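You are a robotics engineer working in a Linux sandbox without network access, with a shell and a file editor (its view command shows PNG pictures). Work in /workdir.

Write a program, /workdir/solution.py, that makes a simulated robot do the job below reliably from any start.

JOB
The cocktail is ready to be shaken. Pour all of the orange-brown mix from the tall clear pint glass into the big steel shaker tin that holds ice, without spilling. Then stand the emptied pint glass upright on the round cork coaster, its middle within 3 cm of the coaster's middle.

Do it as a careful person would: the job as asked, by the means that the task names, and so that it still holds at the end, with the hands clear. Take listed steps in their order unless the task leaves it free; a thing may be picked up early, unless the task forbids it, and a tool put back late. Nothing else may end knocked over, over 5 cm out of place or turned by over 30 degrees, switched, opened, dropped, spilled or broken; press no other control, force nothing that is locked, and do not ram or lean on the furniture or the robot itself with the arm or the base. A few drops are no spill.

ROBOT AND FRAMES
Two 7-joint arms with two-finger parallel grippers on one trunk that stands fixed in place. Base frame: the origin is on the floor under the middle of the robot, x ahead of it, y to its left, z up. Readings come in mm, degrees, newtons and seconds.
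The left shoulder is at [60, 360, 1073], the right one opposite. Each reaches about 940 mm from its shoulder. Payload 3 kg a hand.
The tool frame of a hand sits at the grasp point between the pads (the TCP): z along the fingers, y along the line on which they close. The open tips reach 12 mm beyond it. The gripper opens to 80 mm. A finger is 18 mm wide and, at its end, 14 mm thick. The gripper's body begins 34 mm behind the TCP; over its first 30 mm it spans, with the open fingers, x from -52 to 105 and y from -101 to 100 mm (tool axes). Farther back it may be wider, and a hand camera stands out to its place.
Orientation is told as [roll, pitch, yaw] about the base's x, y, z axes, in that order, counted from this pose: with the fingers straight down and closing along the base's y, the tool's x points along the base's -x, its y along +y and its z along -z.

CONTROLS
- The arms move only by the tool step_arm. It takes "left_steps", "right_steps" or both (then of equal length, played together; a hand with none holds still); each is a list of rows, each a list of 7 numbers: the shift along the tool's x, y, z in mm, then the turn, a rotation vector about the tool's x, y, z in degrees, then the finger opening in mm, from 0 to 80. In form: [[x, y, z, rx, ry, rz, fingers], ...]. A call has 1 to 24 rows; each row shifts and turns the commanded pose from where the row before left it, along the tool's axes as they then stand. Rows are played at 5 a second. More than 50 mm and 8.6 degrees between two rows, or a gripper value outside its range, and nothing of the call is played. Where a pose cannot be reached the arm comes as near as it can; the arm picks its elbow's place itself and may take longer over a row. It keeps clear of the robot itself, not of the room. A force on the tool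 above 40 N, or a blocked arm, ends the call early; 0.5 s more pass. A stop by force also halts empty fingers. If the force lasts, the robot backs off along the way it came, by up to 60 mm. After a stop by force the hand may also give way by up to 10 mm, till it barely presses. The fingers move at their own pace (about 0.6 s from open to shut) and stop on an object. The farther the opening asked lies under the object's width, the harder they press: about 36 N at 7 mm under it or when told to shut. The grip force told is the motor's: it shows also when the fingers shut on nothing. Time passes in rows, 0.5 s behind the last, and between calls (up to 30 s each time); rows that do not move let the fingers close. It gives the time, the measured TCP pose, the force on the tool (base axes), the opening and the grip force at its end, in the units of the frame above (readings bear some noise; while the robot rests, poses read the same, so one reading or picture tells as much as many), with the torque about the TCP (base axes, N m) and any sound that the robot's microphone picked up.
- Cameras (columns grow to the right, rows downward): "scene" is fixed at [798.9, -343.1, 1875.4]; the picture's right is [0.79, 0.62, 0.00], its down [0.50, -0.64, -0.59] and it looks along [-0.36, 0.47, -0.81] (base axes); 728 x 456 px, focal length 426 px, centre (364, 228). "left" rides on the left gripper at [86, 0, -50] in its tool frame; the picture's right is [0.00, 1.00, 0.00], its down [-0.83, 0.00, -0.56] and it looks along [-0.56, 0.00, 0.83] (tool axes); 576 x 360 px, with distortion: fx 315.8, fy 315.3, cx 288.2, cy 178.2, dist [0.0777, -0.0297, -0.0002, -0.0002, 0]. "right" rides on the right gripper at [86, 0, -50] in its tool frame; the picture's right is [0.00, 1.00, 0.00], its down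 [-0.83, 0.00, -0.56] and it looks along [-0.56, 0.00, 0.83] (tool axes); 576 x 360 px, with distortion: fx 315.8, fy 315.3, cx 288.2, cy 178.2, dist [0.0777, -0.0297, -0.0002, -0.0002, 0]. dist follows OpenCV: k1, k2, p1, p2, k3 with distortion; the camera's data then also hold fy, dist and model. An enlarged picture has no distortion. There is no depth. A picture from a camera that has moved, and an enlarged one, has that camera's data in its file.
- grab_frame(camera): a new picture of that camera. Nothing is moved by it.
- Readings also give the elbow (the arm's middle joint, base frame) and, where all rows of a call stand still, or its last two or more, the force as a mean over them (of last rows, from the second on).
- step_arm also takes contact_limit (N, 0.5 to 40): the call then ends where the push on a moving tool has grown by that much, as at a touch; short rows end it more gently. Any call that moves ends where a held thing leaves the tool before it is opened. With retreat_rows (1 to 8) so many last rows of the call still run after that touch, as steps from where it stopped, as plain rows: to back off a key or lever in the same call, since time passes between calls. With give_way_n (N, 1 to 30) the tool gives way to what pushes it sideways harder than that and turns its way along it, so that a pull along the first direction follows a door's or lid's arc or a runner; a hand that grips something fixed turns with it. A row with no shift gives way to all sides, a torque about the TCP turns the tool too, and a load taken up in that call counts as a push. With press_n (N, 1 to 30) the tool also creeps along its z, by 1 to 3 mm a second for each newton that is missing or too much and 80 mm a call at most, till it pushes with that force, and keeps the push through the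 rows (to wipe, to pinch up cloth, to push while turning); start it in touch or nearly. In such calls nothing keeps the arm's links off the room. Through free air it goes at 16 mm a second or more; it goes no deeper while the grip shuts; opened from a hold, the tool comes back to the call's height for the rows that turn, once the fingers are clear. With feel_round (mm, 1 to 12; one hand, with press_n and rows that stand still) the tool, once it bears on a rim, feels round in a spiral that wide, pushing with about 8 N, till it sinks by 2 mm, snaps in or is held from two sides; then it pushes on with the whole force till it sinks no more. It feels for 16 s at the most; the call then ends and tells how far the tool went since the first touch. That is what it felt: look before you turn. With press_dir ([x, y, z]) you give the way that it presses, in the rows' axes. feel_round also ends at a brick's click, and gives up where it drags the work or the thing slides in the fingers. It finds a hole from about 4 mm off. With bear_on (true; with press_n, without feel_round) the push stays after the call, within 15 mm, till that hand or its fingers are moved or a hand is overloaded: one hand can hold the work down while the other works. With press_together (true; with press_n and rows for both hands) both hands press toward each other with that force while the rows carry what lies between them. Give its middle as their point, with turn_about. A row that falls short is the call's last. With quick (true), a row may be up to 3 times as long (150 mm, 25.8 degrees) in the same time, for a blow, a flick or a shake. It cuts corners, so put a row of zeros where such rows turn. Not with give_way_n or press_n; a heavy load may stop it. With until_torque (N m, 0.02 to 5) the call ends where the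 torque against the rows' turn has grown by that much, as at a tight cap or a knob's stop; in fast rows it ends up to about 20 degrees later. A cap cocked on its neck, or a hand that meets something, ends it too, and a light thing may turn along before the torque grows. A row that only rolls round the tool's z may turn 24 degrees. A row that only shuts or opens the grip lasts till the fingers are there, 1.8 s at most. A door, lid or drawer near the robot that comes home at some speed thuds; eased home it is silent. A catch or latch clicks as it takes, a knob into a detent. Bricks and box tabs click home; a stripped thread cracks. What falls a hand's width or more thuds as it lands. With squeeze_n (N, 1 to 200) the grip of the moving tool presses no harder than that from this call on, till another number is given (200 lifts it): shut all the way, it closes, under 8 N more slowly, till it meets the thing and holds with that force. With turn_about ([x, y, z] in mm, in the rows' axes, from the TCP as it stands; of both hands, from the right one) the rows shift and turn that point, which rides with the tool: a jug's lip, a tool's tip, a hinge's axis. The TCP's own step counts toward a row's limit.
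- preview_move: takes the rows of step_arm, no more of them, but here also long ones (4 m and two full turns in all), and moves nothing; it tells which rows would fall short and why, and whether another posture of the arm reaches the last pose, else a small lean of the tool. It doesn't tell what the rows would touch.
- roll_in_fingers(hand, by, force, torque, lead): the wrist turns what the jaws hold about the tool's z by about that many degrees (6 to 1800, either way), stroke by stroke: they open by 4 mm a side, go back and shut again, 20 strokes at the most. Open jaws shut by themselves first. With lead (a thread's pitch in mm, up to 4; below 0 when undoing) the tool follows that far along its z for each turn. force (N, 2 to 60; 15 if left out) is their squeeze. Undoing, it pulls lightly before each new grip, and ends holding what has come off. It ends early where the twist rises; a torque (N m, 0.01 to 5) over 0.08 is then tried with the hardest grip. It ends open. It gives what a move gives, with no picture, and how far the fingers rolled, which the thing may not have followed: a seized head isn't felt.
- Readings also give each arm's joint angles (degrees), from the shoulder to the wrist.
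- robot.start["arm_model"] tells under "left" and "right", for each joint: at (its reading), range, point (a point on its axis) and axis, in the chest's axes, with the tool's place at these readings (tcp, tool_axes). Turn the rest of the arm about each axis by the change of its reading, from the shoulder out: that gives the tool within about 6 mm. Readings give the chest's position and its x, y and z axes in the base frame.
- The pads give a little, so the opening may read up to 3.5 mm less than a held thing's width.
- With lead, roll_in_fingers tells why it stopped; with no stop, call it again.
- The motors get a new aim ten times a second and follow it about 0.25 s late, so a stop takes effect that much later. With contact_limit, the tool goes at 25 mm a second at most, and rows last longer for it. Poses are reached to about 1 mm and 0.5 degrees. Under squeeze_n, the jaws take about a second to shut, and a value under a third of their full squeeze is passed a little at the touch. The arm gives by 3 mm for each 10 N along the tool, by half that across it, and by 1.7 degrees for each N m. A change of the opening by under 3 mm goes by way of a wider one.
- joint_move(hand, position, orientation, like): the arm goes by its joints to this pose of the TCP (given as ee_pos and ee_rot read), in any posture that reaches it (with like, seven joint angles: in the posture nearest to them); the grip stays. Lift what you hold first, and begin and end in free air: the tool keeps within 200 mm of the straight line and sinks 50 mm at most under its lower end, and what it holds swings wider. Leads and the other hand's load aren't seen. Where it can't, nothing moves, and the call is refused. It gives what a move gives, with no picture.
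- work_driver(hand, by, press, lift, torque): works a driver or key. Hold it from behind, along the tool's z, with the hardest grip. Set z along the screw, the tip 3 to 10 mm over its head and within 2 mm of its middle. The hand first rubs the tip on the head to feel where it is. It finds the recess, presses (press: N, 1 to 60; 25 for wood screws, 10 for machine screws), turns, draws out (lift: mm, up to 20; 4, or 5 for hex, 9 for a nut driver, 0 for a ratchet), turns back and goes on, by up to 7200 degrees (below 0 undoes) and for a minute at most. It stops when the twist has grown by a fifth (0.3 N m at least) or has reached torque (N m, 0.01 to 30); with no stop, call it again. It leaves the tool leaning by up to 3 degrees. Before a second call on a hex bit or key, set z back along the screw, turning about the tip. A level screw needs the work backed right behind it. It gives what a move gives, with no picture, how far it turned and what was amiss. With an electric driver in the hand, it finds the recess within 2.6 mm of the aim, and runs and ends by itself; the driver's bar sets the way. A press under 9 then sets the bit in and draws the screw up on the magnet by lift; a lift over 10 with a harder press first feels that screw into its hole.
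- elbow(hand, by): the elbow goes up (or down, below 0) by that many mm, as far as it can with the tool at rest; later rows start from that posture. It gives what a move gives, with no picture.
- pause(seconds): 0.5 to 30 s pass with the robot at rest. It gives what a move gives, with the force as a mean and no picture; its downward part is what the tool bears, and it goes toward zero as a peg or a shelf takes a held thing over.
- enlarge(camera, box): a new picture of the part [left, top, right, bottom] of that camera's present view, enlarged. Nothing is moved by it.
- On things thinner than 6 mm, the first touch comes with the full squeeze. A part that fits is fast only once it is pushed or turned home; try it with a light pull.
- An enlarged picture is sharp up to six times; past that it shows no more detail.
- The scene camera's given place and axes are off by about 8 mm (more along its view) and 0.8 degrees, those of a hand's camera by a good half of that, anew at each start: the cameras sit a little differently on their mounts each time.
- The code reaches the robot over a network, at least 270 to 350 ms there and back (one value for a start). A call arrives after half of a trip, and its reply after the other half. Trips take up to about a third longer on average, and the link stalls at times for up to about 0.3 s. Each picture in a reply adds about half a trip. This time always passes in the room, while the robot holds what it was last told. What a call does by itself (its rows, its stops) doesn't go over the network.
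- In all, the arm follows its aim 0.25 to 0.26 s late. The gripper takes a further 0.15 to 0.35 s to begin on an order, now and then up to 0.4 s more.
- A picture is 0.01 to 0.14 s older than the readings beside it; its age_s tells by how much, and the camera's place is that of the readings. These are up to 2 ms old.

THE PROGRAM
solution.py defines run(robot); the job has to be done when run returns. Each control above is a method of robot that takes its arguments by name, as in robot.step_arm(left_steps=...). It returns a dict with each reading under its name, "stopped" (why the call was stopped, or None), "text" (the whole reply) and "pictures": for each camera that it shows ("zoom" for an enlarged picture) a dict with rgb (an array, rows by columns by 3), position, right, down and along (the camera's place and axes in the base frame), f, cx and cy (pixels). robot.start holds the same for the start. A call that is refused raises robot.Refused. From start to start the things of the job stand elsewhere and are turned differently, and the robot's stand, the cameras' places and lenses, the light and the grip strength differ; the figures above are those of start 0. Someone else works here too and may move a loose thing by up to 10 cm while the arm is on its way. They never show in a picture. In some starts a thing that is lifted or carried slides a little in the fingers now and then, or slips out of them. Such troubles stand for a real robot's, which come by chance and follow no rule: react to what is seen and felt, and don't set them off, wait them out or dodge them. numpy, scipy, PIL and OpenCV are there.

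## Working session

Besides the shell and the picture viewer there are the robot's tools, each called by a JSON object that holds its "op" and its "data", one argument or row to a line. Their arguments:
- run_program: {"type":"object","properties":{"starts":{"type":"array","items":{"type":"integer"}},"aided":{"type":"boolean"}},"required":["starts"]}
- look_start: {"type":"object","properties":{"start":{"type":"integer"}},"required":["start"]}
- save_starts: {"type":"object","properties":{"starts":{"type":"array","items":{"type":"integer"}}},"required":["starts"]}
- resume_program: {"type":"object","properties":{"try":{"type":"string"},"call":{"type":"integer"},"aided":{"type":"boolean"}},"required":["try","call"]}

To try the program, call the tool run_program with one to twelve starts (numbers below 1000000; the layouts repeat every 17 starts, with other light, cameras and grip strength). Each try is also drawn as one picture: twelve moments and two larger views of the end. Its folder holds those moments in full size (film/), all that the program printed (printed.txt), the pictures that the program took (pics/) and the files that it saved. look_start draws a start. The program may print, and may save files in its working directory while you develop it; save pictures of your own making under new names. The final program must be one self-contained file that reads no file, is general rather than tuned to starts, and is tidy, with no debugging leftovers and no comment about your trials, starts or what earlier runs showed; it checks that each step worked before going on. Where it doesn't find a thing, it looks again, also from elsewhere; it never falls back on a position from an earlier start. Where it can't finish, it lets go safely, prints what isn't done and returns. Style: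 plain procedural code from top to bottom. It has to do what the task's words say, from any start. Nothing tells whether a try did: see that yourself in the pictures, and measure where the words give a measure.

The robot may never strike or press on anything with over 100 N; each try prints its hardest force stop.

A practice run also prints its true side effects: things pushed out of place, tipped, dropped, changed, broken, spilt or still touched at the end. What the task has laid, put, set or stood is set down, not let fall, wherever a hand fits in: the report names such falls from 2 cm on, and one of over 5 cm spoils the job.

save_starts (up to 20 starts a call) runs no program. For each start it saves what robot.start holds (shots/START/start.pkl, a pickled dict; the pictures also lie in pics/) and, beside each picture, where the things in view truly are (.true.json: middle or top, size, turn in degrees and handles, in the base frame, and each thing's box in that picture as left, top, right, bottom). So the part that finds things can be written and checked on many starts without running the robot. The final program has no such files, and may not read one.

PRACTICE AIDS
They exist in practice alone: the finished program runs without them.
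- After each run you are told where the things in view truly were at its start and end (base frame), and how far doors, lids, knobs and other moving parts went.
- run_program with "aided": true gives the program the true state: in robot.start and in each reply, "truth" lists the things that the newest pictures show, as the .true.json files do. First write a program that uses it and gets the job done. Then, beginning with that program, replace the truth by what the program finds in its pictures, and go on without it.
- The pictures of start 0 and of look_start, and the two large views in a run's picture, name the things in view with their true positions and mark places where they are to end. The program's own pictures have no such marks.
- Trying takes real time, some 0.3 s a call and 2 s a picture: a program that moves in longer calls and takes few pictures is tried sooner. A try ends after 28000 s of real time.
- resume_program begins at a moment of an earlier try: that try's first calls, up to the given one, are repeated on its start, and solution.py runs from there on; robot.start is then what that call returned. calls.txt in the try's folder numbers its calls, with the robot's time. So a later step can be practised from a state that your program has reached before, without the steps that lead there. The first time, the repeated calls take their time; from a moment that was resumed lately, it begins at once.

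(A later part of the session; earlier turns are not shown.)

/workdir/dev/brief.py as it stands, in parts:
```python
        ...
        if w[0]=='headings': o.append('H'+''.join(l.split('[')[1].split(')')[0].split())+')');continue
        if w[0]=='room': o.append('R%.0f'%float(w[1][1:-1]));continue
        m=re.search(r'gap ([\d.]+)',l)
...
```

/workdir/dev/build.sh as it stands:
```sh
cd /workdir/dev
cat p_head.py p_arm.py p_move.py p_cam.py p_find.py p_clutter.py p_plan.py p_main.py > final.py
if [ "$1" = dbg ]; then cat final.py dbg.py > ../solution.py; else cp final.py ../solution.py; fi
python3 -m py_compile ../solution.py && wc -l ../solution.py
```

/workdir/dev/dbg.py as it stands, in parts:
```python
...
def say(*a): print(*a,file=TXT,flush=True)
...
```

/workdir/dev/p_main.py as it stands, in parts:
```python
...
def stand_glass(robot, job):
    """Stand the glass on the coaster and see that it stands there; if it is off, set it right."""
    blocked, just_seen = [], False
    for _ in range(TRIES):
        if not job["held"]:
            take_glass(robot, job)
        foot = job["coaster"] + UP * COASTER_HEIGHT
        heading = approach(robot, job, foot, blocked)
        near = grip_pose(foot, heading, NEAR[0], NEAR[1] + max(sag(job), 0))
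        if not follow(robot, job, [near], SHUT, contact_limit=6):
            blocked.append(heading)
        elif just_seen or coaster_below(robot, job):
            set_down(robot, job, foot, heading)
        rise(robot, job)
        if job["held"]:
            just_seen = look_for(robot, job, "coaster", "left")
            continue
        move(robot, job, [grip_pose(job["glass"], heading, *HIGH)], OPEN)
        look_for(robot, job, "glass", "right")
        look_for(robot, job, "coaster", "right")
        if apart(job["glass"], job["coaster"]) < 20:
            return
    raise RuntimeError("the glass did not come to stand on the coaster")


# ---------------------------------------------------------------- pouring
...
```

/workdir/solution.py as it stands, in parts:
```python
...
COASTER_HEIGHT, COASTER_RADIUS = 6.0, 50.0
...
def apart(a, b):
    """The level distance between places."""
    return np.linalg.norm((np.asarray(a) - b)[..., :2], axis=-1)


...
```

```bash
cd /workdir; sed -i "s/if w\[0\]=='room':/if w[0]=='inject': o.append('INJ');continue\n        if w[0]=='room':/" dev/brief.py; python3 dev/brief.py 021; grep -E "follow|lift|set_fingers" runs/021_start109/log.txt | sed -n '9,62p' | cut -c1-150
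```

```text
start109 g0.83 t1.1 c0.84 H(290,32) R32 g0.89 r1.01 e[-0.47,-0.65,-0.5] <75.8> <79.2> NO_lift touch H(295,31) R31 g0.89 r1.02 e[-0.53,-0.34,0.6] <76.0> NO_lift touch <79.7> H(295,31) R31 g0.83 r1.02 e[0.37,0.26,-0.1] <75.5> NO_lift touch H(295,30) R30 g0.89 r0.97 e[0.37,-0.13,-0.2] <74.9> t0.91 <74.1> r1.27 mix t0.81 r1.18 empty INJ H(95,29) <72.0> R18 touch g0.93 c0.77 c0.82 NO_look_for H(275,16) R16 g0.82 r0.67 e[-0.04,-0.07,0.8] <76.0> H(255,28) <74.4> R20 c0.38 touch g0.79 c0.66
start110 g0.66 t0.96 c0.85 H(290,27) R27 g0.78 r1.0 e[-0.48,-1.14,0.84] <75.7> t0.81 r1.25 mix t0.73 r1.18 empty INJ H(100,38) R37 touch g0.74 c0.8 c0.81 NO_look_for H(100,38) R38 g0.84 r0.57 NO_close_in H(100,38) R38 g0.79 r0.61 e[-1.16,1.4,0.24] <76.4> H(120,22) R22 c0.52 g0.83 c0.78
 64.3 follow (6, [340.43, -3.21, 1205.6]) -> True gap 79.9 err [0.77, 0.51, -0.1] F [0.5, -0.5, -0.5] q [30, -23, 38, 130, -48, 78, -73] None
 72.3 follow (1, [344.87, -7.5, 1080.6]) -> True gap 79.9 err [0.13, 2.5, 1.1] F [0.6, 0.4, 0.0] q [42, -6, 34, 138, -68, 87, -46] None
 77.9 follow (2, [351.66, -8.58, 979.6]) -> True gap 79.9 err [-0.46, -0.22, 1.7] F [-0.2, -0.1, 0.0] q [44, 16, 34, 137, -80, 101, -28] None
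 82.0 follow (2, [400.57, -33.75, 990.6]) -> True gap 79.9 err [-0.47, -0.65, -0.5] F [0.0, -0.4, 0.2] q [40, 12, 31, 139, -85, 95, -30] None
 83.8 set_fingers  -> None gap 75.9 err [-0.27, -0.15, -0.6] F [0.3, 0.8, 0.3] q [40, 12, 31, 139, -85, 95, -30] None
 85.5 follow (1, [400.57, -33.75, 1010.6]) -> True gap 75.8 err [-0.07, -0.05, -0.7] F [0.0, 0.6, -5.0] q [39, 9, 31, 140, -84, 94, -33] None
 88.1 follow (1, [400.57, -33.75, 1195.6]) -> True gap 79.2 err [0.03, -1.05, 0.2] F [-0.6, -0.2, -4.7] q [38, -15, 29, 137, -79, 87, -57] None
 88.1 lift  -> False gap 79.2 err [0.03, -1.05, 0.2] F [-0.6, -0.2, -4.7] q [38, -15, 29, 137, -79, 87, -57] None
 95.5 follow (1, [400.57, -33.75, 1035.93]) -> True gap 79.2 err [0.93, 0.85, 0.07] F [-0.6, -0.5, -4.2] q [38, 5, 32, 140, -84, 93, -36] None
 97.8 follow (1, [400.57, -33.75, 964.6]) -> False gap 79.2 err [0.0, 0.0, 0.0] F [0.4, 0.2, -4.8] q [38, 8, 32, 140, -84, 94, -33] stopped in row 7 (
 99.2 set_fingers  -> None gap 80.0 err [0.43, -0.25, 0.3] F [-1.4, 0.2, 0.4] q [38, 8, 32, 140, -84, 94, -33] None
101.8 follow (1, [400.57, -33.75, 979.6]) -> True gap 80.0 err [0.13, -0.45, -0.6] F [0.1, -0.8, 0.9] q [39, 14, 31, 139, -86, 96, -28] None
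103.2 set_fingers  -> None gap 80.0 err [0.13, -0.45, -0.6] F [-1.4, 0.3, -0.3] q [39, 14, 31, 139, -86, 96, -28] None
106.7 follow (1, [351.66, -8.58, 979.6]) -> True gap 80.0 err [-0.86, -0.62, -1.2] F [0.6, -0.5, 0.3] q [44, 16, 34, 137, -80, 101, -28] None
109.5 follow (1, [351.66, -8.58, 1195.6]) -> True gap 80.0 err [-0.56, -1.82, -1.8] F [-0.4, -0.2, 1.4] q [42, -14, 34, 135, -74, 94, -57] None
114.8 follow (4, [335.4, -8.11, 1205.6]) -> True gap 80.0 err [-0.6, -0.49, -1.3] F [0.6, 0.3, 0.6] q [46, -24, 24, 134, -52, 77, -73] None
122.5 follow (1, [340.04, -13.98, 1080.6]) -> True gap 80.0 err [1.46, 0.38, -2.2] F [0.0, -1.2, 0.3] q [42, -11, 32, 143, -70, 80, -47] None
128.2 follow (2, [348.62, -14.21, 979.6]) -> True gap 80.0 err [-0.02, 0.11, -3.3] F [0.0, 0.4, -0.3] q [44, 13, 34, 141, -83, 97, -27] None
132.3 follow (2, [399.63, -34.76, 990.6]) -> True gap 80.0 err [-0.53, -0.34, 0.6] F [-0.5, 0.8, -0.8] q [39, 9, 31, 143, -89, 91, -30] None
134.2 set_fingers  -> None gap 76.0 err [-0.53, -0.24, 0.6] F [-0.6, -0.5, 1.0] q [39, 9, 31, 143, -89, 91, -30] None
135.8 follow (1, [399.63, -34.76, 1010.6]) -> True gap 76.0 err [-0.33, -0.44, -0.3] F [0.3, 0.1, -4.9] q [38, 6, 31, 143, -88, 90, -32] None
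138.4 follow (1, [399.63, -34.76, 1195.6]) -> True gap 79.9 err [-0.03, 1.06, -0.1] F [0.0, -0.1, -5.9] q [38, -19, 28, 140, -81, 81, -57] None
138.4 lift  -> False gap 79.9 err [-0.03, 1.06, -0.1] F [0.0, -0.1, -5.9] q [38, -19, 28, 140, -81, 81, -57] None
145.7 follow (1, [399.63, -34.76, 1039.08]) -> True gap 79.9 err [-1.63, -0.14, 0.02] F [0.2, -0.3, -4.7] q [37, 1, 32, 144, -87, 88, -36] None
148.1 follow (1, [399.63, -34.76, 964.6]) -> False gap 79.9 err [0.0, 0.0, 0.0] F [1.1, 0.1, -4.6] q [37, 5, 32, 144, -88, 90, -32] stopped in row 8 (
149.5 set_fingers  -> None gap 79.7 err [-1.23, 0.06, 0.0] F [0.8, 0.8, -0.4] q [37, 5, 32, 143, -88, 90, -32] None
152.2 follow (1, [399.63, -34.76, 979.6]) -> True gap 79.7 err [0.77, -0.44, -0.0] F [-0.4, -0.2, 0.3] q [38, 11, 32, 142, -90, 92, -28] None
153.6 set_fingers  -> None gap 79.7 err [0.77, -0.44, -0.0] F [-1.4, -0.6, -0.1] q [38, 11, 32, 142, -90, 92, -28] None
157.0 follow (1, [348.62, -14.21, 979.6]) -> True gap 79.7 err [-0.92, -0.59, 1.4] F [0.3, -0.3, 0.1] q [42, 12, 36, 141, -83, 97, -27] None
159.8 follow (1, [348.62, -14.21, 1195.6]) -> True gap 79.7 err [-0.62, -0.79, 0.2] F [-0.6, 0.3, -0.1] q [42, -19, 33, 139, -75, 86, -58] None
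165.9 follow (4, [334.69, -8.63, 1205.6]) -> True gap 79.7 err [-0.29, -0.47, -0.6] F [0.2, -0.1, 0.2] q [69, -22, 5, 133, -58, 83, -69] None
173.6 follow (1, [339.33, -14.49, 1080.6]) -> True gap 79.7 err [-0.13, -0.51, 0.4] F [-0.7, 0.4, -0.2] q [66, -10, 10, 143, -72, 84, -47] None
179.2 follow (2, [347.21, -14.73, 979.6]) -> True gap 79.7 err [-0.31, -0.37, -0.1] F [-0.1, -0.4, 0.1] q [66, 10, 12, 142, -81, 93, -28] None
183.4 follow (2, [398.23, -35.26, 990.6]) -> True gap 79.7 err [0.37, 0.26, -0.1] F [0.4, 0.5, -0.1] q [61, 8, 8, 143, -88, 88, -29] None
185.2 set_fingers  -> None gap 75.5 err [0.27, 0.66, 0.1] F [0.4, 0.2, 0.9] q [61, 8, 8, 143, -88, 88, -30] None
186.8 follow (1, [398.23, -35.26, 1010.6]) -> True gap 75.5 err [-0.13, -0.64, -0.7] F [-0.3, -0.2, -4.9] q [61, 5, 8, 144, -87, 88, -32] None
189.4 follow (1, [398.23, -35.26, 1195.6]) -> True gap 80.2 err [-0.53, 1.16, -0.1] F [0.5, -0.3, -5.4] q [64, -17, 6, 140, -85, 88, -57] None
189.4 lift  -> False gap 80.2 err [-0.53, 1.16, -0.1] F [0.5, -0.3, -5.4] q [64, -17, 6, 140, -85, 88, -57] None
196.6 follow (1, [398.23, -35.26, 1043.28]) -> True gap 80.2 err [1.57, -0.14, 0.02] F [0.6, 0.1, -4.5] q [62, 0, 7, 144, -87, 87, -36] None
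199.1 follow (1, [398.23, -35.26, 964.6]) -> False gap 80.2 err [0.0, 0.0, 0.0] F [0.6, -0.6, -3.9] q [62, 4, 8, 144, -87, 88, -33] stopped in row 9 (
200.5 set_fingers  -> None gap 80.3 err [-0.13, -0.14, -0.1] F [-1.2, 1.0, -0.8] q [62, 4, 8, 144, -87, 88, -33] None
203.2 follow (1, [398.23, -35.26, 979.6]) -> True gap 80.2 err [-0.43, -1.44, -1.0] F [-0.9, 0.3, -0.7] q [62, 9, 8, 143, -88, 88, -28] None
204.6 set_fingers  -> None gap 80.2 err [-0.53, -1.24, -0.9] F [0.0, -0.6, 0.0] q [62, 9, 8, 143, -88, 88, -28] None
207.8 follow (1, [347.21, -14.73, 979.6]) -> True gap 80.2 err [0.29, 0.13, 1.0] F [-0.8, 0.3, -0.5] q [65, 10, 12, 142, -81, 93, -28] None
210.6 follow (1, [347.21, -14.73, 1195.6]) -> True gap 80.2 err [-0.91, 0.43, -0.4] F [0.5, -0.4, 1.4] q [64, -16, 14, 139, -79, 93, -56] None
216.4 follow (4, [333.26, -9.22, 1205.6]) -> True gap 80.2 err [-0.06, 0.12, -0.7] F [0.8, -0.2, -0.9] q [68, -22, 6, 133, -58, 83, -69] None
224.1 follow (1, [337.9, -9.08, 1080.6]) -> True gap 80.2 err [-0.6, -0.22, -0.8] F [-1.2, 0.2, 0.1] q [66, -9, 11, 142, -72, 85, -46] None
229.8 follow (2, [345.78, -14.2, 979.6]) -> True gap 80.2 err [0.42, -0.1, 0.1] F [-0.5, 0.2, -0.1] q [65, 10, 13, 142, -81, 93, -28] None
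233.9 follow (2, [396.83, -34.67, 990.6]) -> True gap 80.2 err [0.37, -0.13, -0.2] F [-0.1, 0.1, 0.4] q [60, 8, 9, 143, -87, 88, -29] None
235.7 set_fingers  -> None gap 75.3 err [0.27, -0.13, -0.1] F [0.3, 0.6, -0.3] q [60, 8, 9, 143, -87, 88, -30] None
237.3 follow (1, [396.83, -34.67, 1010.6]) -> True gap 75.3 err [0.07, 0.17, -0.4] F [0.7, 0.9, -4.8] q [60, 5, 10, 143, -87, 88, -32] None
239.9 follow (1, [396.83, -34.67, 1195.6]) -> True gap 74.9 err [0.97, 1.17, -1.4] F [0.0, -0.8, -4.5] q [62, -16, 7, 140, -85, 88, -57] None
239.9 lift  -> True gap 74.9 err [0.97, 1.17, -1.4] F [0.0, -0.8, -4.5] q [62, -16, 7, 140, -85, 88, -57] None
243.1 follow (8, [691.72, 71.25, 1195.6]) -> True gap 74.9 err [1.78, -0.95, -0.5] F [-0.8, -0.6, -4.3] q [43, 17, -8, 97, -125, 30, -46] None
```

```bash
cd /workdir; python3 - <<'E'
def sub(f,a,b):
    s=open(f).read(); assert s.count(a)==1,(f,a,s.count(a)); open(f,'w').write(s.replace(a,b))
sub('dev/p_main.py','''        if apart(job["glass"], job["coaster"]) < 20:
            return
''','''        if apart(job["glass"], job["coaster"]) < 20:
            return
        if apart(job["glass"], job["coaster"]) > COASTER_RADIUS:
            job["glass"] = np.r_[job["glass"][:2], job["counter"]]
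''')
E
sh dev/build.sh; rm -rf __pycache__
python3 -m pyflakes solution.py 2>&1 | head; python3 -m pycodestyle --max-line-length=120 solution.py 2>&1 | head
python3 - <<'E'
import re,ast
s=open('/workdir/solution.py').read();L=s.split('\n')
print('long',[(i+1,len(l)) for i,l in enumerate(L) if len(l)>120])
t=ast.parse(s)
names=[n.name for n in t.body if isinstance(n,ast.FunctionDef)]+[x.id for n in t.body if isinstance(n,ast.Assign) for tg in n.targets for x in ast.walk(tg) if isinstance(x,ast.Name)]
print('unused',[n for n in names if len(re.findall(r'\b'+n+r'\b',s))<2])
for i,l in enumerate(L):
    if (l.startswith('def ') or l.startswith('# -----')):
        k=0
        while L[i-1-k]=='':k+=1
        prev=L[i-1-k]
        want=1 if prev.startswith('# -----') else 2
        if k!=want: print('blank',i+1,k,l[:40])
print(repr(s[-80:]))
for f in t.body:
    if isinstance(f,ast.FunctionDef):
        used={x.id for x in ast.walk(f) if isinstance(x,ast.Name) and isinstance(x.ctx,ast.Load)}
        st={x.id for x in ast.walk(f) if isinstance(x,ast.Name) and isinstance(x.ctx,ast.Store)}|{a.arg for a in f.args.args}
        if st-used-{'_'}: print('unused in',f.name,st-used-{'_'})
E
sed -n 1,60p solution.py; grep -n "open(\|print(\|truth\|pickle" solution.py
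```

```text
908 ../solution.py
python3.13: No module named pyflakes
python3.13: No module named pycodestyle
long []
unused []
blank 261 4 # --------------------------------------
'.Refused) as trouble:\n            print("Not done: letting go (%s)." % trouble)\n'
"""Pour the mix from the pint glass into the shaker tin, then stand the glass on the coaster.

Lengths are in mm, angles in degrees, places in the robot's base frame.
"""
import cv2
import numpy as np
from scipy import ndimage
from scipy.optimize import least_squares
from scipy.spatial import cKDTree
from scipy.spatial.transform import Rotation

# The things of the job.
GLASS_HEIGHT, GLASS_RIM, GLASS_FOOT = 147.0, 43.5, 29.5
MIX_HEIGHT, MIX_RADIUS = 48.0, 31.0
TIN_HEIGHT, TIN_RIM = 178.0, 48.5
COASTER_HEIGHT, COASTER_RADIUS = 6.0, 50.0

# The rim is wider than the gripper opens, so the glass is held low, from the side, camera on top.
GRIP_HEIGHT = 80.0      # of the TCP over the glass's foot
GRIP_AHEAD = 6.0        # of the glass's axis before the TCP
GRIP_WIDTH = 75.5       # of the glass between the pads
GRIP_PITCH = 4.0        # of the fingers under the level
OPEN, SHUT = 80.0, 0.0
HUB = np.array([360.0, 160.0])      # from the shoulder: where the hand has room to swing right round

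# Where the hand stops on its way to the grip: drawn back, raised, and pitched down.
HIGH, HOVER, NEAR = (70, 215, 30), (65, 90, 15), (55, 45, GRIP_PITCH)
LOW, UNDER, GRIP = (55, -11, GRIP_PITCH), (0, -11, GRIP_PITCH), (0, 0, GRIP_PITCH)
LOWEST = (0, -26, GRIP_PITCH)   # with the gripper's body just over the counter
CARRY_HEIGHT = 205.0    # of the glass's foot
LEAST_ROOMS = (2, -6, -15)      # round the arm, tried in turn; the map draws things larger than they are

# The pour, in degrees of tilt: slowly while the mix stays in, then briskly so that it leaves the lip cleanly.
POISED, EMPTIED = 60, 135
TILT_IN = range(0, POISED + 1, 4)
TILT_OVER = (64, 70, 78, 86, 94, 102, 110, 118, 126, 132, EMPTIED)
POUR_SWINGS = (328, 320, 335, 312, 304, 296)    # headings from the bearing at which the wrist can roll that far

# Places of the hand cameras (x, y, z, heading, pitch). The left one keeps watch while the right hand works.
CAMERA_IN_TOOL = np.array([86.0, 0.0, -50.0])
SURVEY = [(340, -430, 1430, -45, 56), (400, -260, 1430, -15, 56), (620, -260, 1430, -45, 56), (620, 60, 1430, -10, 56),
          (430, 220, 1430, 25, 50), (380, 20, 1430, 15, 56), (360, -100, 1430, 0, 28)]
TO_WATCH = [(376, 377, 1500, 210, 90), (500, 400, 1536, 270, 60)]
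WATCH = (500, 470, 1550, -60, 18)
LOOKOUTS = [(650, 450, 1550, -80, 20), (400, 400, 1550, -45, 22)]

LIKELY = 0.3            # the least score of a sighting
SAME_PLACE = 12.0       # sightings nearer together than this agree
TRIES = 5

UP = np.array([0.0, 0.0, 1.0])
FINGERS_DOWN = np.diag([-1.0, 1.0, -1.0])


# ---------------------------------------------------------------- geometry

def unit(v):
    return np.asarray(v, float) / np.linalg.norm(v)


901:        print("The mix is in the tin and the glass stands on the coaster.")
903:        print("Not done: %sstanding the glass on the coaster (%s)." % ("pouring the mix, " * job["full"], trouble))
908:            print("Not done: letting go (%s)." % trouble)
```

```bash
cd /workdir; python3 - <<'E'
s=open('dev/p_move.py').read().rstrip('\n')+'\n\n\n'
open('dev/p_move.py','w').write(s)
E
sh dev/build.sh; rm -rf __pycache__; sed -n 252,262p solution.py; md5sum solution.py
```

```text
906 ../solution.py
    return path


def set_fingers(robot, job, grip):
    job["now"] = robot.step_arm(right_steps=[[0, 0, 0, 0, 0, 0, grip]] * 3)


# ---------------------------------------------------------------- cameras

def camera(picture, mount=np.zeros(6)):
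    """A picture with its camera's data, corrected by the mount's shift and turn (in camera axes)."""
7fb01e862cb2e8b983657e69c24a721e  solution.py
```

{"op": "run_program", "data": {
  "starts": [2000,2001,2002,2003,2004,2005,2006,2007,2008]
}}

```text
start 2000: the program ran to its end; ended at 174 s after 67 calls; force stops 0; side effects: none; picture: runs/022_start2000/film.png
truly, at the start (base frame, mm): pint mixing glass middle [459.0, 52.0, 983.0], turned -13.0 degrees; steel shaker tin middle [725.0, 165.0, 999.0], turned 90.0 degrees; coaster middle [700.0, -144.0, 913.0], turned -119.0 degrees; bottle cap middle [480.0, 378.0, 1163.0], turned 68.0 degrees; bottle cap middle [580.0, 428.0, 1206.0], turned 60.0 degrees; bottle cap middle [465.0, 488.0, 1136.0], turned 75.0 degrees
truly, at the end (base frame, mm): pint mixing glass middle [702.0, -143.0, 989.0], turned 91.0 degrees; steel shaker tin middle [725.0, 165.0, 999.0], turned 90.0 degrees; coaster middle [700.0, -144.0, 913.0], turned -119.0 degrees; bottle cap middle [580.0, 428.0, 1206.0], turned 60.0 degrees; bottle cap middle [480.0, 378.0, 1163.0], turned 68.0 degrees; syrup shot glass middle [531.0, -261.0, 943.0], turned 62.0 degrees; small rocks glass middle [484.0, -206.0, 949.0], turned 102.0 degrees; coil cocktail strainer middle [651.0, -487.0, 917.0], turned -89.0 degrees; ice cube middle [707.0, 142.0, 1040.0], turned -133.0 degrees; small rocks glass middle [488.0, -395.0, 949.0], turned 120.0 degrees; ice cube middle [739.0, 143.0, 1008.0], turned -49.0 degrees; bottle cap middle [690.0, 465.0, 1061.0], turned 65.0 degrees; red bitter bottle middle [580.0, 428.0, 1061.0], turned 60.0 degrees
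The mix is in the tin and the glass stands on the coaster.

start 2001: the program ran to its end; ended at 168 s after 64 calls; force stops 0; side effects: none; picture: runs/022_start2001/film.png
truly, at the start (base frame, mm): pint mixing glass middle [632.0, 38.0, 983.0], turned -144.0 degrees; steel shaker tin middle [675.0, 215.0, 999.0], turned 90.0 degrees; coaster middle [602.0, -216.0, 913.0], turned -47.0 degrees; bottle cap middle [530.0, 478.0, 1206.0], turned 60.0 degrees; bottle cap middle [430.0, 428.0, 1163.0], turned 68.0 degrees; ice cube middle [667.0, 219.0, 1049.0], turned 173.0 degrees; bottle cap middle [415.0, 538.0, 1136.0], turned 75.0 degrees; ice cube middle [659.0, 240.0, 1034.0], turned 122.0 degrees; ice cube middle [647.0, 215.0, 1034.0], turned -155.0 degrees; ice cube middle [657.0, 192.0, 1040.0], turned -134.0 degrees; ice cube middle [681.0, 219.0, 1029.0], turned 40.0 degrees; ice cube middle [659.0, 193.0, 1018.0], turned -45.0 degrees; red bitter bottle middle [530.0, 478.0, 1061.0], turned 60.0 degrees; bottle cap middle [640.0, 515.0, 1061.0], turned 65.0 degrees; ice cube middle [701.0, 218.0, 1019.0], turned 52.0 degrees; ice cube middle [688.0, 239.0, 1009.0], turned 69.0 degrees
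truly, at the end (base frame, mm): pint mixing glass middle [602.0, -216.0, 989.0], turned 11.0 degrees; steel shaker tin middle [675.0, 215.0, 999.0], turned 90.0 degrees; coaster middle [602.0, -216.0, 913.0], turned -47.0 degrees; bottle cap middle [530.0, 478.0, 1206.0], turned 60.0 degrees; bottle cap middle [430.0, 428.0, 1163.0], turned 68.0 degrees; syrup shot glass middle [481.0, -211.0, 943.0], turned 62.0 degrees; small rocks glass middle [434.0, -156.0, 949.0], turned 102.0 degrees; bottle cap middle [415.0, 538.0, 1136.0], turned 75.0 degrees; bottle cap middle [540.0, 600.0, 1116.0], turned 70.0 degrees; ice cube middle [657.0, 192.0, 1040.0], turned -133.0 degrees; small rocks glass middle [438.0, -345.0, 949.0], turned 120.0 degrees; coil cocktail strainer middle [601.0, -437.0, 917.0], turned -89.0 degrees; ice cube middle [647.0, 215.0, 1034.0], turned -155.0 degrees; ice cube middle [667.0, 219.0, 1049.0], turned 171.0 degrees; ice cube middle [689.0, 193.0, 1008.0], turned -48.0 degrees; ice cube middle [681.0, 219.0, 1029.0], turned 42.0 degrees
The mix is in the tin and the glass stands on the coaster.

start 2002: the program ran to its end; ended at 161 s after 66 calls; force stops 0; side effects: none; picture: runs/022_start2002/film.png
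truly, at the start (base frame, mm): pint mixing glass middle [433.0, 33.0, 983.0], turned -75.0 degrees; steel shaker tin middle [725.0, 265.0, 999.0], turned 90.0 degrees; coaster middle [606.0, 47.0, 913.0], turned 38.0 degrees; bottle cap middle [480.0, 478.0, 1163.0], turned 68.0 degrees; bottle cap middle [580.0, 528.0, 1206.0], turned 60.0 degrees; steel jigger middle [462.0, 347.0, 971.0], turned 90.0 degrees; bottle cap middle [465.0, 588.0, 1136.0], turned 75.0 degrees; ice cube middle [697.0, 265.0, 1034.0], turned -155.0 degrees; tall dark rum bottle middle [480.0, 478.0, 1040.0], turned 68.0 degrees; ice cube middle [717.0, 269.0, 1049.0], turned 173.0 degrees; lime shot glass middle [516.0, 264.0, 943.0], turned 60.0 degrees; ice cube middle [709.0, 290.0, 1034.0], turned 122.0 degrees; red bitter shot glass middle [555.0, 211.0, 943.0], turned 82.0 degrees; small rocks glass middle [484.0, -106.0, 949.0], turned 102.0 degrees
truly, at the end (base frame, mm): pint mixing glass middle [607.0, 47.0, 989.0], turned -85.0 degrees; steel shaker tin middle [725.0, 265.0, 999.0], turned 90.0 degrees; coaster middle [606.0, 47.0, 913.0], turned 37.0 degrees; bottle cap middle [580.0, 528.0, 1206.0], turned 60.0 degrees; bottle cap middle [480.0, 478.0, 1163.0], turned 68.0 degrees; ice cube middle [707.0, 242.0, 1040.0], turned -133.0 degrees; red bitter shot glass middle [555.0, 211.0, 943.0], turned 82.0 degrees; small rocks glass middle [484.0, -106.0, 949.0], turned 102.0 degrees; ice cube middle [717.0, 269.0, 1049.0], turned 173.0 degrees; lime shot glass middle [516.0, 264.0, 943.0], turned 60.0 degrees; ice cube middle [739.0, 243.0, 1008.0], turned -48.0 degrees; bottle cap middle [465.0, 588.0, 1136.0], turned 75.0 degrees; syrup shot glass middle [531.0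, -161.0, 943.0], turned 62.0 degrees; steel jigger middle [462.0, 347.0, 971.0], turned 90.0 degrees; bottle cap middle [590.0, 650.0, 1116.0], turned 70.0 degrees; red bitter bottle middle [580.0, 528.0, 1061.0], turned 60.0 degrees
truly, parts that move: glass cabinet drawer slides from 0 (shut) to 475 (open) mm: 0 at the start, 0 to 0 on the way, 0 at the end
The mix is in the tin and the glass stands on the coaster.

start 2003: the program ran to its end; ended at 173 s after 60 calls; force stops 1, the hardest at 40 N; side effects: none; picture: runs/022_start2003/film.png
truly, at the start (base frame, mm): pint mixing glass middle [365.0, 46.0, 983.0], turned 4.0 degrees; steel shaker tin middle [625.0, 165.0, 999.0], turned 90.0 degrees; coaster middle [556.0, -186.0, 913.0], turned -30.0 degrees; bottle cap middle [385.0, 378.0, 1164.0], turned 81.0 degrees; bottle cap middle [480.0, 428.0, 1206.0], turned 60.0 degrees; coil cocktail strainer middle [551.0, -487.0, 917.0], turned -89.0 degrees; syrup shot glass middle [431.0, -261.0, 943.0], turned 62.0 degrees; small rocks glass middle [388.0, -395.0, 949.0], turned 120.0 degrees; small rocks glass middle [384.0, -206.0, 949.0], turned 102.0 degrees; ice cube middle [617.0, 169.0, 1049.0], turned 173.0 degrees
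truly, at the end (base frame, mm): pint mixing glass middle [366.0, 45.0, 983.0], turned 5.0 degrees; steel shaker tin middle [625.0, 165.0, 999.0], turned 90.0 degrees; coaster middle [556.0, -186.0, 913.0], turned -30.0 degrees; red bitter shot glass middle [455.0, 111.0, 943.0], turned 82.0 degrees; ice cube middle [607.0, 142.0, 1040.0], turned -133.0 degrees; ice cube middle [597.0, 165.0, 1034.0], turned -155.0 degrees; lime shot glass middle [416.0, 164.0, 943.0], turned 60.0 degrees; ice cube middle [617.0, 170.0, 1049.0], turned 171.0 degrees; bottle cap middle [385.0, 378.0, 1164.0], turned 81.0 degrees; ice cube middle [631.0, 169.0, 1029.0], turned 42.0 degrees; ice cube middle [639.0, 143.0, 1008.0], turned -48.0 degrees; steel jigger middle [362.0, 247.0, 971.0], turned 90.0 degrees; ice cube middle [651.0, 169.0, 1019.0], turned 53.0 degrees; bottle cap middle [365.0, 488.0, 1136.0], turned 75.0 degrees; tall dark rum bottle middle [385.0, 378.0, 1040.0], turned 76.0 degrees; red bitter bottle middle [480.0, 428.0, 1061.0], turned 60.0 degrees
Not done: standing the glass on the coaster (the hand did not get through: stopped in row 12 (right hand): the force on the tool passed its limit at 40 N (the readings are from after the stop); the commanded pose is now the measured one).

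start 2004: the program ran to its end; ended at 147 s after 59 calls; force stops 0; side effects: none; picture: runs/022_start2004/film.png
truly, at the start (base frame, mm): pint mixing glass middle [524.0, -33.0, 983.0], turned -88.0 degrees; steel shaker tin middle [725.0, 215.0, 999.0], turned 90.0 degrees; coaster middle [716.0, -143.0, 913.0], turned 33.0 degrees; bottle cap middle [480.0, 428.0, 1163.0], turned 68.0 degrees; bottle cap middle [580.0, 478.0, 1206.0], turned 60.0 degrees; bottle cap middle [465.0, 538.0, 1136.0], turned 75.0 degrees; ice cube middle [717.0, 219.0, 1049.0], turned 173.0 degrees; ice cube middle [697.0, 215.0, 1034.0], turned -155.0 degrees; ice cube middle [709.0, 240.0, 1034.0], turned 122.0 degrees; steel jigger middle [462.0, 297.0, 971.0], turned 90.0 degrees; tall dark rum bottle middle [480.0, 428.0, 1040.0], turned 68.0 degrees; ice cube middle [731.0, 219.0, 1029.0], turned 40.0 degrees; red bitter bottle middle [580.0, 478.0, 1061.0], turned 60.0 degrees; lime shot glass middle [516.0, 214.0, 943.0], turned 60.0 degrees; ice cube middle [751.0, 218.0, 1019.0], turned 52.0 degrees; ice cube middle [738.0, 239.0, 1009.0], turned 69.0 degrees
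truly, at the end (base frame, mm): pint mixing glass middle [719.0, -142.0, 989.0], turned -105.0 degrees; steel shaker tin middle [725.0, 215.0, 999.0], turned 90.0 degrees; coaster middle [716.0, -143.0, 913.0], turned 33.0 degrees; bottle cap middle [580.0, 478.0, 1206.0], turned 60.0 degrees; bottle cap middle [480.0, 428.0, 1163.0], turned 68.0 degrees; ice cube middle [707.0, 192.0, 1040.0], turned -133.0 degrees; bottle cap middle [465.0, 538.0, 1136.0], turned 75.0 degrees; syrup shot glass middle [531.0, -211.0, 943.0], turned 62.0 degrees; small rocks glass middle [484.0, -156.0, 949.0], turned 102.0 degrees; ice cube middle [717.0, 220.0, 1049.0], turned 171.0 degrees; ice cube middle [697.0, 215.0, 1034.0], turned -155.0 degrees; ice cube middle [739.0, 193.0, 1008.0], turned -48.0 degrees; ice cube middle [731.0, 219.0, 1029.0], turned 42.0 degrees; ice cube middle [751.0, 218.0, 1019.0], turned 52.0 degrees; bottle cap middle [590.0, 600.0, 1116.0], turned 70.0 degrees; red bitter shot glass middle [555.0, 161.0, 943.0], turned 82.0 degrees
The mix is in the tin and the glass stands on the coaster.

start 2005: the program ran to its end; ended at 166 s after 62 calls; force stops 0; side effects: none; picture: runs/022_start2005/film.png
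truly, at the start (base frame, mm): pint mixing glass middle [528.0, 37.0, 983.0], turned -131.0 degrees; steel shaker tin middle [625.0, 215.0, 999.0], turned 90.0 degrees; coaster middle [609.0, -254.0, 913.0], turned -72.0 degrees; bottle cap middle [380.0, 428.0, 1163.0], turned 68.0 degrees; bottle cap middle [480.0, 478.0, 1206.0], turned 60.0 degrees; ice cube middle [617.0, 219.0, 1049.0], turned 173.0 degrees; ice cube middle [597.0, 215.0, 1034.0], turned -155.0 degrees; ice cube middle [607.0, 192.0, 1040.0], turned -134.0 degrees; ice cube middle [609.0, 240.0, 1034.0], turned 122.0 degrees; ice cube middle [631.0, 219.0, 1029.0], turned 40.0 degrees; ice cube middle [609.0, 193.0, 1018.0], turned -45.0 degrees; ice cube middle [599.0, 217.0, 1012.0], turned -118.0 degrees; steel jigger middle [362.0, 297.0, 971.0], turned 90.0 degrees; ice cube middle [651.0, 218.0, 1019.0], turned 52.0 degrees; ice cube middle [638.0, 239.0, 1009.0], turned 69.0 degrees; tall dark rum bottle middle [380.0, 428.0, 1040.0], turned 68.0 degrees
truly, at the end (base frame, mm): pint mixing glass middle [608.0, -254.0, 989.0], turned -15.0 degrees; steel shaker tin middle [625.0, 215.0, 999.0], turned 90.0 degrees; coaster middle [609.0, -254.0, 913.0], turned -73.0 degrees; syrup shot glass middle [431.0, -211.0, 943.0], turned 62.0 degrees; small rocks glass middle [384.0, -156.0, 949.0], turned 102.0 degrees; coil cocktail strainer middle [551.0, -437.0, 917.0], turned -89.0 degrees; small rocks glass middle [388.0, -345.0, 949.0], turned 120.0 degrees; ice cube middle [607.0, 192.0, 1040.0], turned -133.0 degrees; ice cube middle [639.0, 193.0, 1008.0], turned -48.0 degrees; ice cube middle [617.0, 220.0, 1049.0], turned 171.0 degrees; ice cube middle [597.0, 215.0, 1034.0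], turned -155.0 degrees; ice cube middle [631.0, 219.0, 1029.0], turned 42.0 degrees; ice cube middle [651.0, 219.0, 1019.0], turned 53.0 degrees
The mix is in the tin and the glass stands on the coaster.

start 2006: the program ran to its end; ended at 146 s after 59 calls; force stops 0; side effects: none; picture: runs/022_start2006/film.png
truly, at the start (base frame, mm): pint mixing glass middle [449.0, -24.0, 983.0], turned 57.0 degrees; steel shaker tin middle [675.0, 215.0, 999.0], turned 90.0 degrees; coaster middle [637.0, -85.0, 913.0], turned 76.0 degrees; bottle cap middle [430.0, 428.0, 1163.0], turned 68.0 degrees; bottle cap middle [530.0, 478.0, 1206.0], turned 60.0 degrees; bottle cap middle [415.0, 538.0, 1136.0], turned 75.0 degrees; ice cube middle [667.0, 219.0, 1049.0], turned 173.0 degrees; ice cube middle [647.0, 215.0, 1034.0], turned -155.0 degrees; ice cube middle [657.0, 192.0, 1040.0], turned -134.0 degrees; ice cube middle [659.0, 240.0, 1034.0], turned 122.0 degrees; steel jigger middle [412.0, 297.0, 971.0], turned 90.0 degrees; small rocks glass middle [434.0, -156.0, 949.0], turned 102.0 degrees; tall dark rum bottle middle [430.0, 428.0, 1040.0], turned 68.0 degrees; ice cube middle [659.0, 193.0, 1018.0], turned -45.0 degrees; ice cube middle [681.0, 219.0, 1029.0], turned 40.0 degrees; syrup shot glass middle [481.0, -211.0, 943.0], turned 62.0 degrees
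truly, at the end (base frame, mm): pint mixing glass middle [634.0, -84.0, 989.0], turned 42.0 degrees; steel shaker tin middle [675.0, 215.0, 999.0], turned 90.0 degrees; coaster middle [638.0, -86.0, 913.0], turned 76.0 degrees; bottle cap middle [530.0, 478.0, 1206.0], turned 60.0 degrees; ice cube middle [657.0, 192.0, 1040.0], turned -133.0 degrees; bottle cap middle [430.0, 428.0, 1163.0], turned 68.0 degrees; ice cube middle [647.0, 215.0, 1034.0], turned -155.0 degrees; ice cube middle [667.0, 220.0, 1049.0], turned 172.0 degrees; ice cube middle [689.0, 193.0, 1008.0], turned -48.0 degrees; small rocks glass middle [434.0, -156.0, 949.0], turned 102.0 degrees; ice cube middle [681.0, 219.0, 1029.0], turned 42.0 degrees; bottle cap middle [415.0, 538.0, 1136.0], turned 75.0 degrees; syrup shot glass middle [481.0, -211.0, 943.0], turned 62.0 degrees; ice cube middle [701.0, 219.0, 1019.0], turned 53.0 degrees; red bitter shot glass middle [505.0, 161.0, 943.0], turned 82.0 degrees; bottle cap middle [540.0, 600.0, 1116.0], turned 70.0 degrees
The mix is in the tin and the glass stands on the coaster.

start 2007: the program ran to its end; ended at 154 s after 60 calls; force stops 0; side effects: none; picture: runs/022_start2007/film.png
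truly, at the start (base frame, mm): pint mixing glass middle [470.0, -26.0, 983.0], turned -67.0 degrees; steel shaker tin middle [675.0, 215.0, 999.0], turned 90.0 degrees; coaster middle [588.0, -147.0, 913.0], turned -2.0 degrees; bottle cap middle [430.0, 428.0, 1163.0], turned 68.0 degrees; bottle cap middle [530.0, 478.0, 1206.0], turned 60.0 degrees
truly, at the end (base frame, mm): pint mixing glass middle [593.0, -145.0, 989.0], turned 105.0 degrees; steel shaker tin middle [675.0, 215.0, 999.0], turned 90.0 degrees; coaster middle [588.0, -147.0, 913.0], turned -2.0 degrees; bottle cap middle [530.0, 478.0, 1206.0], turned 60.0 degrees; bottle cap middle [430.0, 428.0, 1163.0], turned 68.0 degrees; syrup shot glass middle [481.0, -211.0, 943.0], turned 62.0 degrees; bottle cap middle [415.0, 538.0, 1136.0], turned 75.0 degrees; small rocks glass middle [434.0, -156.0, 949.0], turned 102.0 degrees; coil cocktail strainer middle [601.0, -437.0, 917.0], turned -89.0 degrees; bottle cap middle [540.0, 600.0, 1116.0], turned 70.0 degrees; small rocks glass middle [438.0, -345.0, 949.0], turned 120.0 degrees; bottle cap middle [640.0, 515.0, 1061.0], turned 65.0 degrees; ice cube middle [657.0, 192.0, 1040.0], turned -133.0 degrees; red bitter bottle middle [530.0, 478.0, 1061.0], turned 60.0 degrees; ice cube middle [689.0, 193.0, 1008.0], turned -49.0 degrees; ice cube middle [667.0, 220.0, 1049.0], turned 171.0 degrees
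truly, parts that move: glass cabinet drawer slides from 0 (shut) to 475 (open) mm: 0 at the start, 0 to 0 on the way, 0 at the end
The mix is in the tin and the glass stands on the coaster.

start 2008: the program ran to its end; ended at 167 s after 60 calls; force stops 0; side effects: none; picture: runs/022_start2008/film.png
truly, at the start (base frame, mm): pint mixing glass middle [441.0, -7.0, 983.0], turned -56.0 degrees; steel shaker tin middle [625.0, 215.0, 999.0], turned 90.0 degrees; coaster middle [562.0, -214.0, 913.0], turned -143.0 degrees; ice cube middle [617.0, 219.0, 1049.0], turned 173.0 degrees; ice cube middle [607.0, 192.0, 1040.0], turned -134.0 degrees; ice cube middle [597.0, 215.0, 1034.0], turned -155.0 degrees; bottle cap middle [380.0, 428.0, 1163.0], turned 68.0 degrees; bottle cap middle [480.0, 478.0, 1206.0], turned 60.0 degrees; ice cube middle [609.0, 240.0, 1034.0], turned 122.0 degrees; ice cube middle [631.0, 219.0, 1029.0], turned 40.0 degrees; ice cube middle [651.0, 218.0, 1019.0], turned 52.0 degrees; ice cube middle [639.0, 193.0, 1008.0], turned -48.0 degrees; ice cube middle [638.0, 239.0, 1009.0], turned 69.0 degrees; red bitter shot glass middle [455.0, 161.0, 943.0], turned 82.0 degrees; small rocks glass middle [388.0, -345.0, 949.0], turned 120.0 degrees; lime shot glass middle [416.0, 214.0, 943.0], turned 60.0 degrees
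truly, at the end (base frame, mm): pint mixing glass middle [561.0, -213.0, 989.0], turned 22.0 degrees; steel shaker tin middle [625.0, 215.0, 999.0], turned 90.0 degrees; coaster middle [562.0, -214.0, 913.0], turned -143.0 degrees; bottle cap middle [480.0, 478.0, 1206.0], turned 60.0 degrees; syrup shot glass middle [431.0, -211.0, 943.0], turned 62.0 degrees; small rocks glass middle [384.0, -156.0, 949.0], turned 102.0 degrees; bottle cap middle [365.0, 538.0, 1136.0], turned 75.0 degrees; bottle cap middle [490.0, 600.0, 1116.0], turned 70.0 degrees; ice cube middle [607.0, 192.0, 1040.0], turned -133.0 degrees; coil cocktail strainer middle [551.0, -437.0, 917.0], turned -89.0 degrees; small rocks glass middle [388.0, -345.0, 949.0], turned 120.0 degrees; ice cube middle [639.0, 193.0, 1008.0], turned -48.0 degrees; ice cube middle [617.0, 220.0, 1049.0], turned 172.0 degrees; ice cube middle [597.0, 215.0, 1034.0], turned -155.0 degrees; bottle cap middle [590.0, 515.0, 1061.0], turned 65.0 degrees; ice cube middle [631.0, 219.0, 1029.0], turned 43.0 degrees
The mix is in the tin and the glass stands on the coaster.
```

View /workdir/runs/022_start2003/film.png

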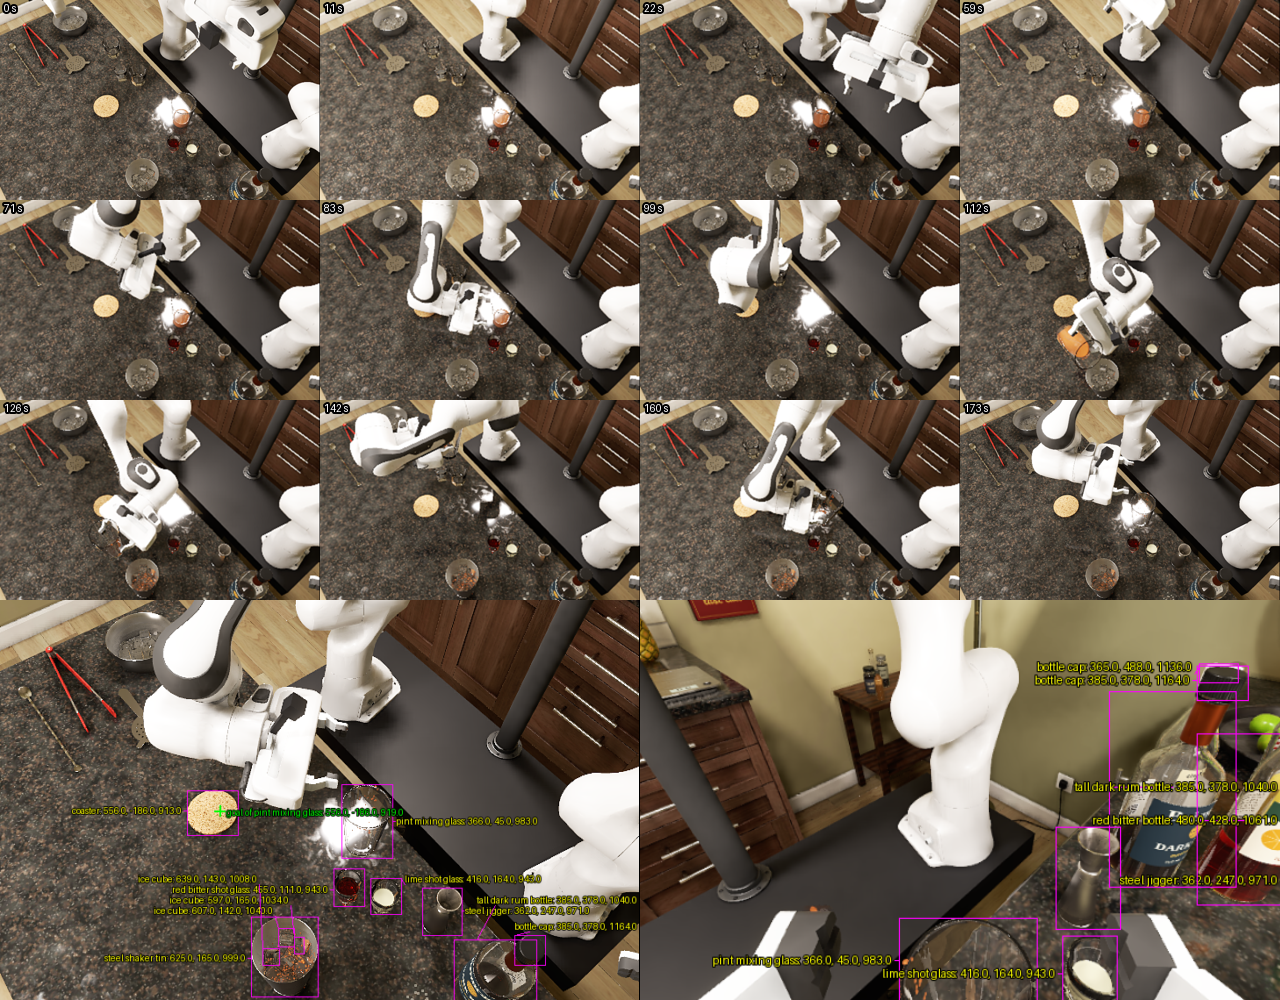

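```bash
cd /workdir; ls runs/022_start2003 runs/022_start2003/film runs/022_start2003/pics | head -80; cat runs/022_start2003/calls.txt | tail -42 | tr '\n' ';'
```

```text
runs/022_start2003:
calls.txt
film
film.png
pics
printed.txt
solution.py

runs/022_start2003/film:
00_0s.png
01_11s.png
02_22s.png
03_59s.png
04_71s.png
05_83s.png
06_99s.png
07_112s.png
08_126s.png
09_142s.png
10_160s.png
11_173s.png

runs/022_start2003/pics:
000_left.json
000_left.png
000_right.json
000_right.png
000_scene.json
000_scene.png
003_left.json
003_left.png
006_right.json
006_right.png
008_right.json
008_right.png
011_right.json
011_right.png
013_right.json
013_right.png
016_right.json
016_right.png
018_right.json
018_right.png
020_right.json
020_right.png
030_right.json
030_right.png
033_right.json
033_right.png
036_right.json
036_right.png
046_left.json
046_left.png
049_zoom.json
049_zoom.png
052_left.json
052_left.png
057_zoom.json
057_zoom.png
19 64.9 s step_arm;20 69.7 s step_arm;21 70.8 s elbow;22 71.2 s grab_frame;23 77.4 s step_arm;24 77.7 s grab_frame;25 83.0 s step_arm;26 83.3 s grab_frame;27 87.2 s step_arm;28 89.0 s step_arm;29 90.6 s step_arm;30 93.2 s step_arm;31 93.5 s preview_move;32 98.9 s step_arm;33 104.2 s step_arm;34 104.5 s grab_frame;35 109.7 s step_arm;36 110.0 s enlarge;37 111.6 s step_arm;38 112.0 s grab_frame;39 115.4 s step_arm;40 118.2 s pause;41 121.8 s step_arm;42 122.1 s enlarge;43 125.5 s step_arm;44 127.5 s step_arm;45 129.9 s elbow;46 133.0 s preview_move;47 137.4 s step_arm;48 141.9 s step_arm;49 143.1 s step_arm;50 145.4 s elbow;51 147.1 s preview_move;52 149.6 s step_arm;53 150.7 s elbow;54 159.6 s step_arm;55 162.0 s step_arm;56 163.7 s step_arm;57 165.1 s step_arm;58 166.6 s step_arm;59 169.8 s step_arm;60 172.6 s step_arm;
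```

View /workdir/runs/022_start2003/film/09_142s.png

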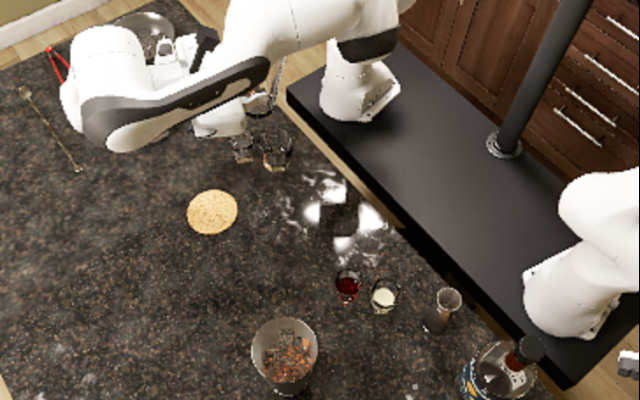

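```bash
cd /workdir; cp solution.py dev/final_v1.py; cat > solution.py <<'E'
def run(robot):
    n=robot.start
    print({k:v for k,v in n.items() if k not in('pictures','text','arm_model')})
    robot.grab_frame(camera='scene');robot.grab_frame(camera='left');robot.grab_frame(camera='right')
E
```

```text
(no output)
```

{"op": "resume_program", "data": {
  "try": "022_start2003",
  "call": 49
}}

```text
start 2003: the program ran to its end; ended at 142 s after 3 calls; force stops 1, the hardest at 40 N; side effects: mixing glass is still touched; picture: runs/023_start2003/film.png
truly, at the start (base frame, mm): pint mixing glass middle [365.0, 46.0, 983.0], turned 4.0 degrees; steel shaker tin middle [625.0, 165.0, 999.0], turned 90.0 degrees; coaster middle [556.0, -186.0, 913.0], turned -30.0 degrees; bottle cap middle [385.0, 378.0, 1164.0], turned 81.0 degrees; bottle cap middle [480.0, 428.0, 1206.0], turned 60.0 degrees; coil cocktail strainer middle [551.0, -487.0, 917.0], turned -89.0 degrees; syrup shot glass middle [431.0, -261.0, 943.0], turned 62.0 degrees; small rocks glass middle [388.0, -395.0, 949.0], turned 120.0 degrees; small rocks glass middle [384.0, -206.0, 949.0], turned 102.0 degrees; ice cube middle [617.0, 169.0, 1049.0], turned 173.0 degrees
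truly, at the end (base frame, mm): pint mixing glass middle [408.0, -198.0, 1197.0], turned 34.0 degrees; steel shaker tin middle [625.0, 165.0, 999.0], turned 90.0 degrees; coaster middle [556.0, -186.0, 913.0], turned -30.0 degrees; small rocks glass middle [384.0, -206.0, 949.0], turned 102.0 degrees; syrup shot glass middle [431.0, -261.0, 943.0], turned 62.0 degrees; bottle cap middle [385.0, 378.0, 1164.0], turned 81.0 degrees; small rocks glass middle [388.0, -395.0, 949.0], turned 120.0 degrees; coil cocktail strainer middle [551.0, -487.0, 917.0], turned -89.0 degrees; red bitter shot glass middle [455.0, 111.0, 943.0], turned 82.0 degrees; ice cube middle [607.0, 142.0, 1040.0], turned -133.0 degrees; lime shot glass middle [416.0, 164.0, 943.0], turned 60.0 degrees
{'stopped': None, 'time_s': 139.9, 'left_ee_pos': [509.8, 452.0, 1451.9], 'left_ee_rot': [0.2, 72.0, 120.3], 'left_force': [-0.1, -0.4, 0.5], 'left_mean force': [0.06, -0.1, 0.36], 'left_torque': [-0.01, 0.03, 0.02], 'left_finger_gap': 80.4, 'left_gripper_force': 0.0, 'left_joint angles': [-7.0, -21.4, -23.0, 104.9, 63.8, 90.7, 94.9], 'left_elbow': [11.2, 387.0, 1396.5], 'right_ee_pos': [419.1, -201.6, 1196.6], 'right_ee_rot': [5.7, 85.2, -12.9], 'right_force': [-0.1, 0.0, -3.9], 'right_mean force': [-0.22, -0.15, -4.17], 'right_torque': [0.0, -0.02, 0.03], 'right_finger_gap': 73.7, 'right_gripper_force': 22.6, 'right_joint angles': [-112.8, -46.8, 95.9, 92.1, 37.9, 169.3, -9.3], 'right_elbow': [226.2, -173.0, 1280.7], "right joints allow a turn about the tool's z of": [260.0, -240.0], 'chest position': [0.0, 0.1, 1073.3], 'chest axes': [[1.0, 0.0, -0.0001], [0.0, 1.0, 0.0], [0.0001, 0.0, 1.0]], 'stops so far': '1, the hardest at 40 N'}
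```

```bash
cd /workdir; ls runs/023_start2003/pics; python3 - <<'E'
import cv2,glob,numpy as np
f=sorted(glob.glob('runs/023_start2003/pics/*.png'))[-3:];print(f)
ims=[cv2.resize(cv2.imread(p),(640,400)) for p in f];cv2.imwrite('dev/v.png',np.hstack(ims))
E
sh dev/build.sh dbg; cat >> solution.py <<'E'
_run3=run
def run(robot):
    class R:
        def __getattr__(s,k): return getattr(robot,k)
        def step_arm(s,**k):
            r=robot.step_arm(**k);say('   STEP',len(k.get('right_steps',[])),r['time_s'],r['right_ee_pos'],r['right_joint angles'],r['right_elbow'],r['stopped']);return r
        def elbow(s,**k):
            r=robot.elbow(**k);say('   ELBOW',r['time_s'],r['right_joint angles'],r['right_elbow']);return r
        def preview_move(s,**k):
            r=robot.preview_move(**k);say('   PREVIEW',r['text'][:300].replace('\n',' '));return r
    _run3(R())
E
rm -rf __pycache__
```

```text
068_scene.json
068_scene.png
069_left.json
069_left.png
070_right.json
070_right.png
['runs/023_start2003/pics/068_scene.png', 'runs/023_start2003/pics/069_left.png', 'runs/023_start2003/pics/070_right.png']
941 ../solution.py
```

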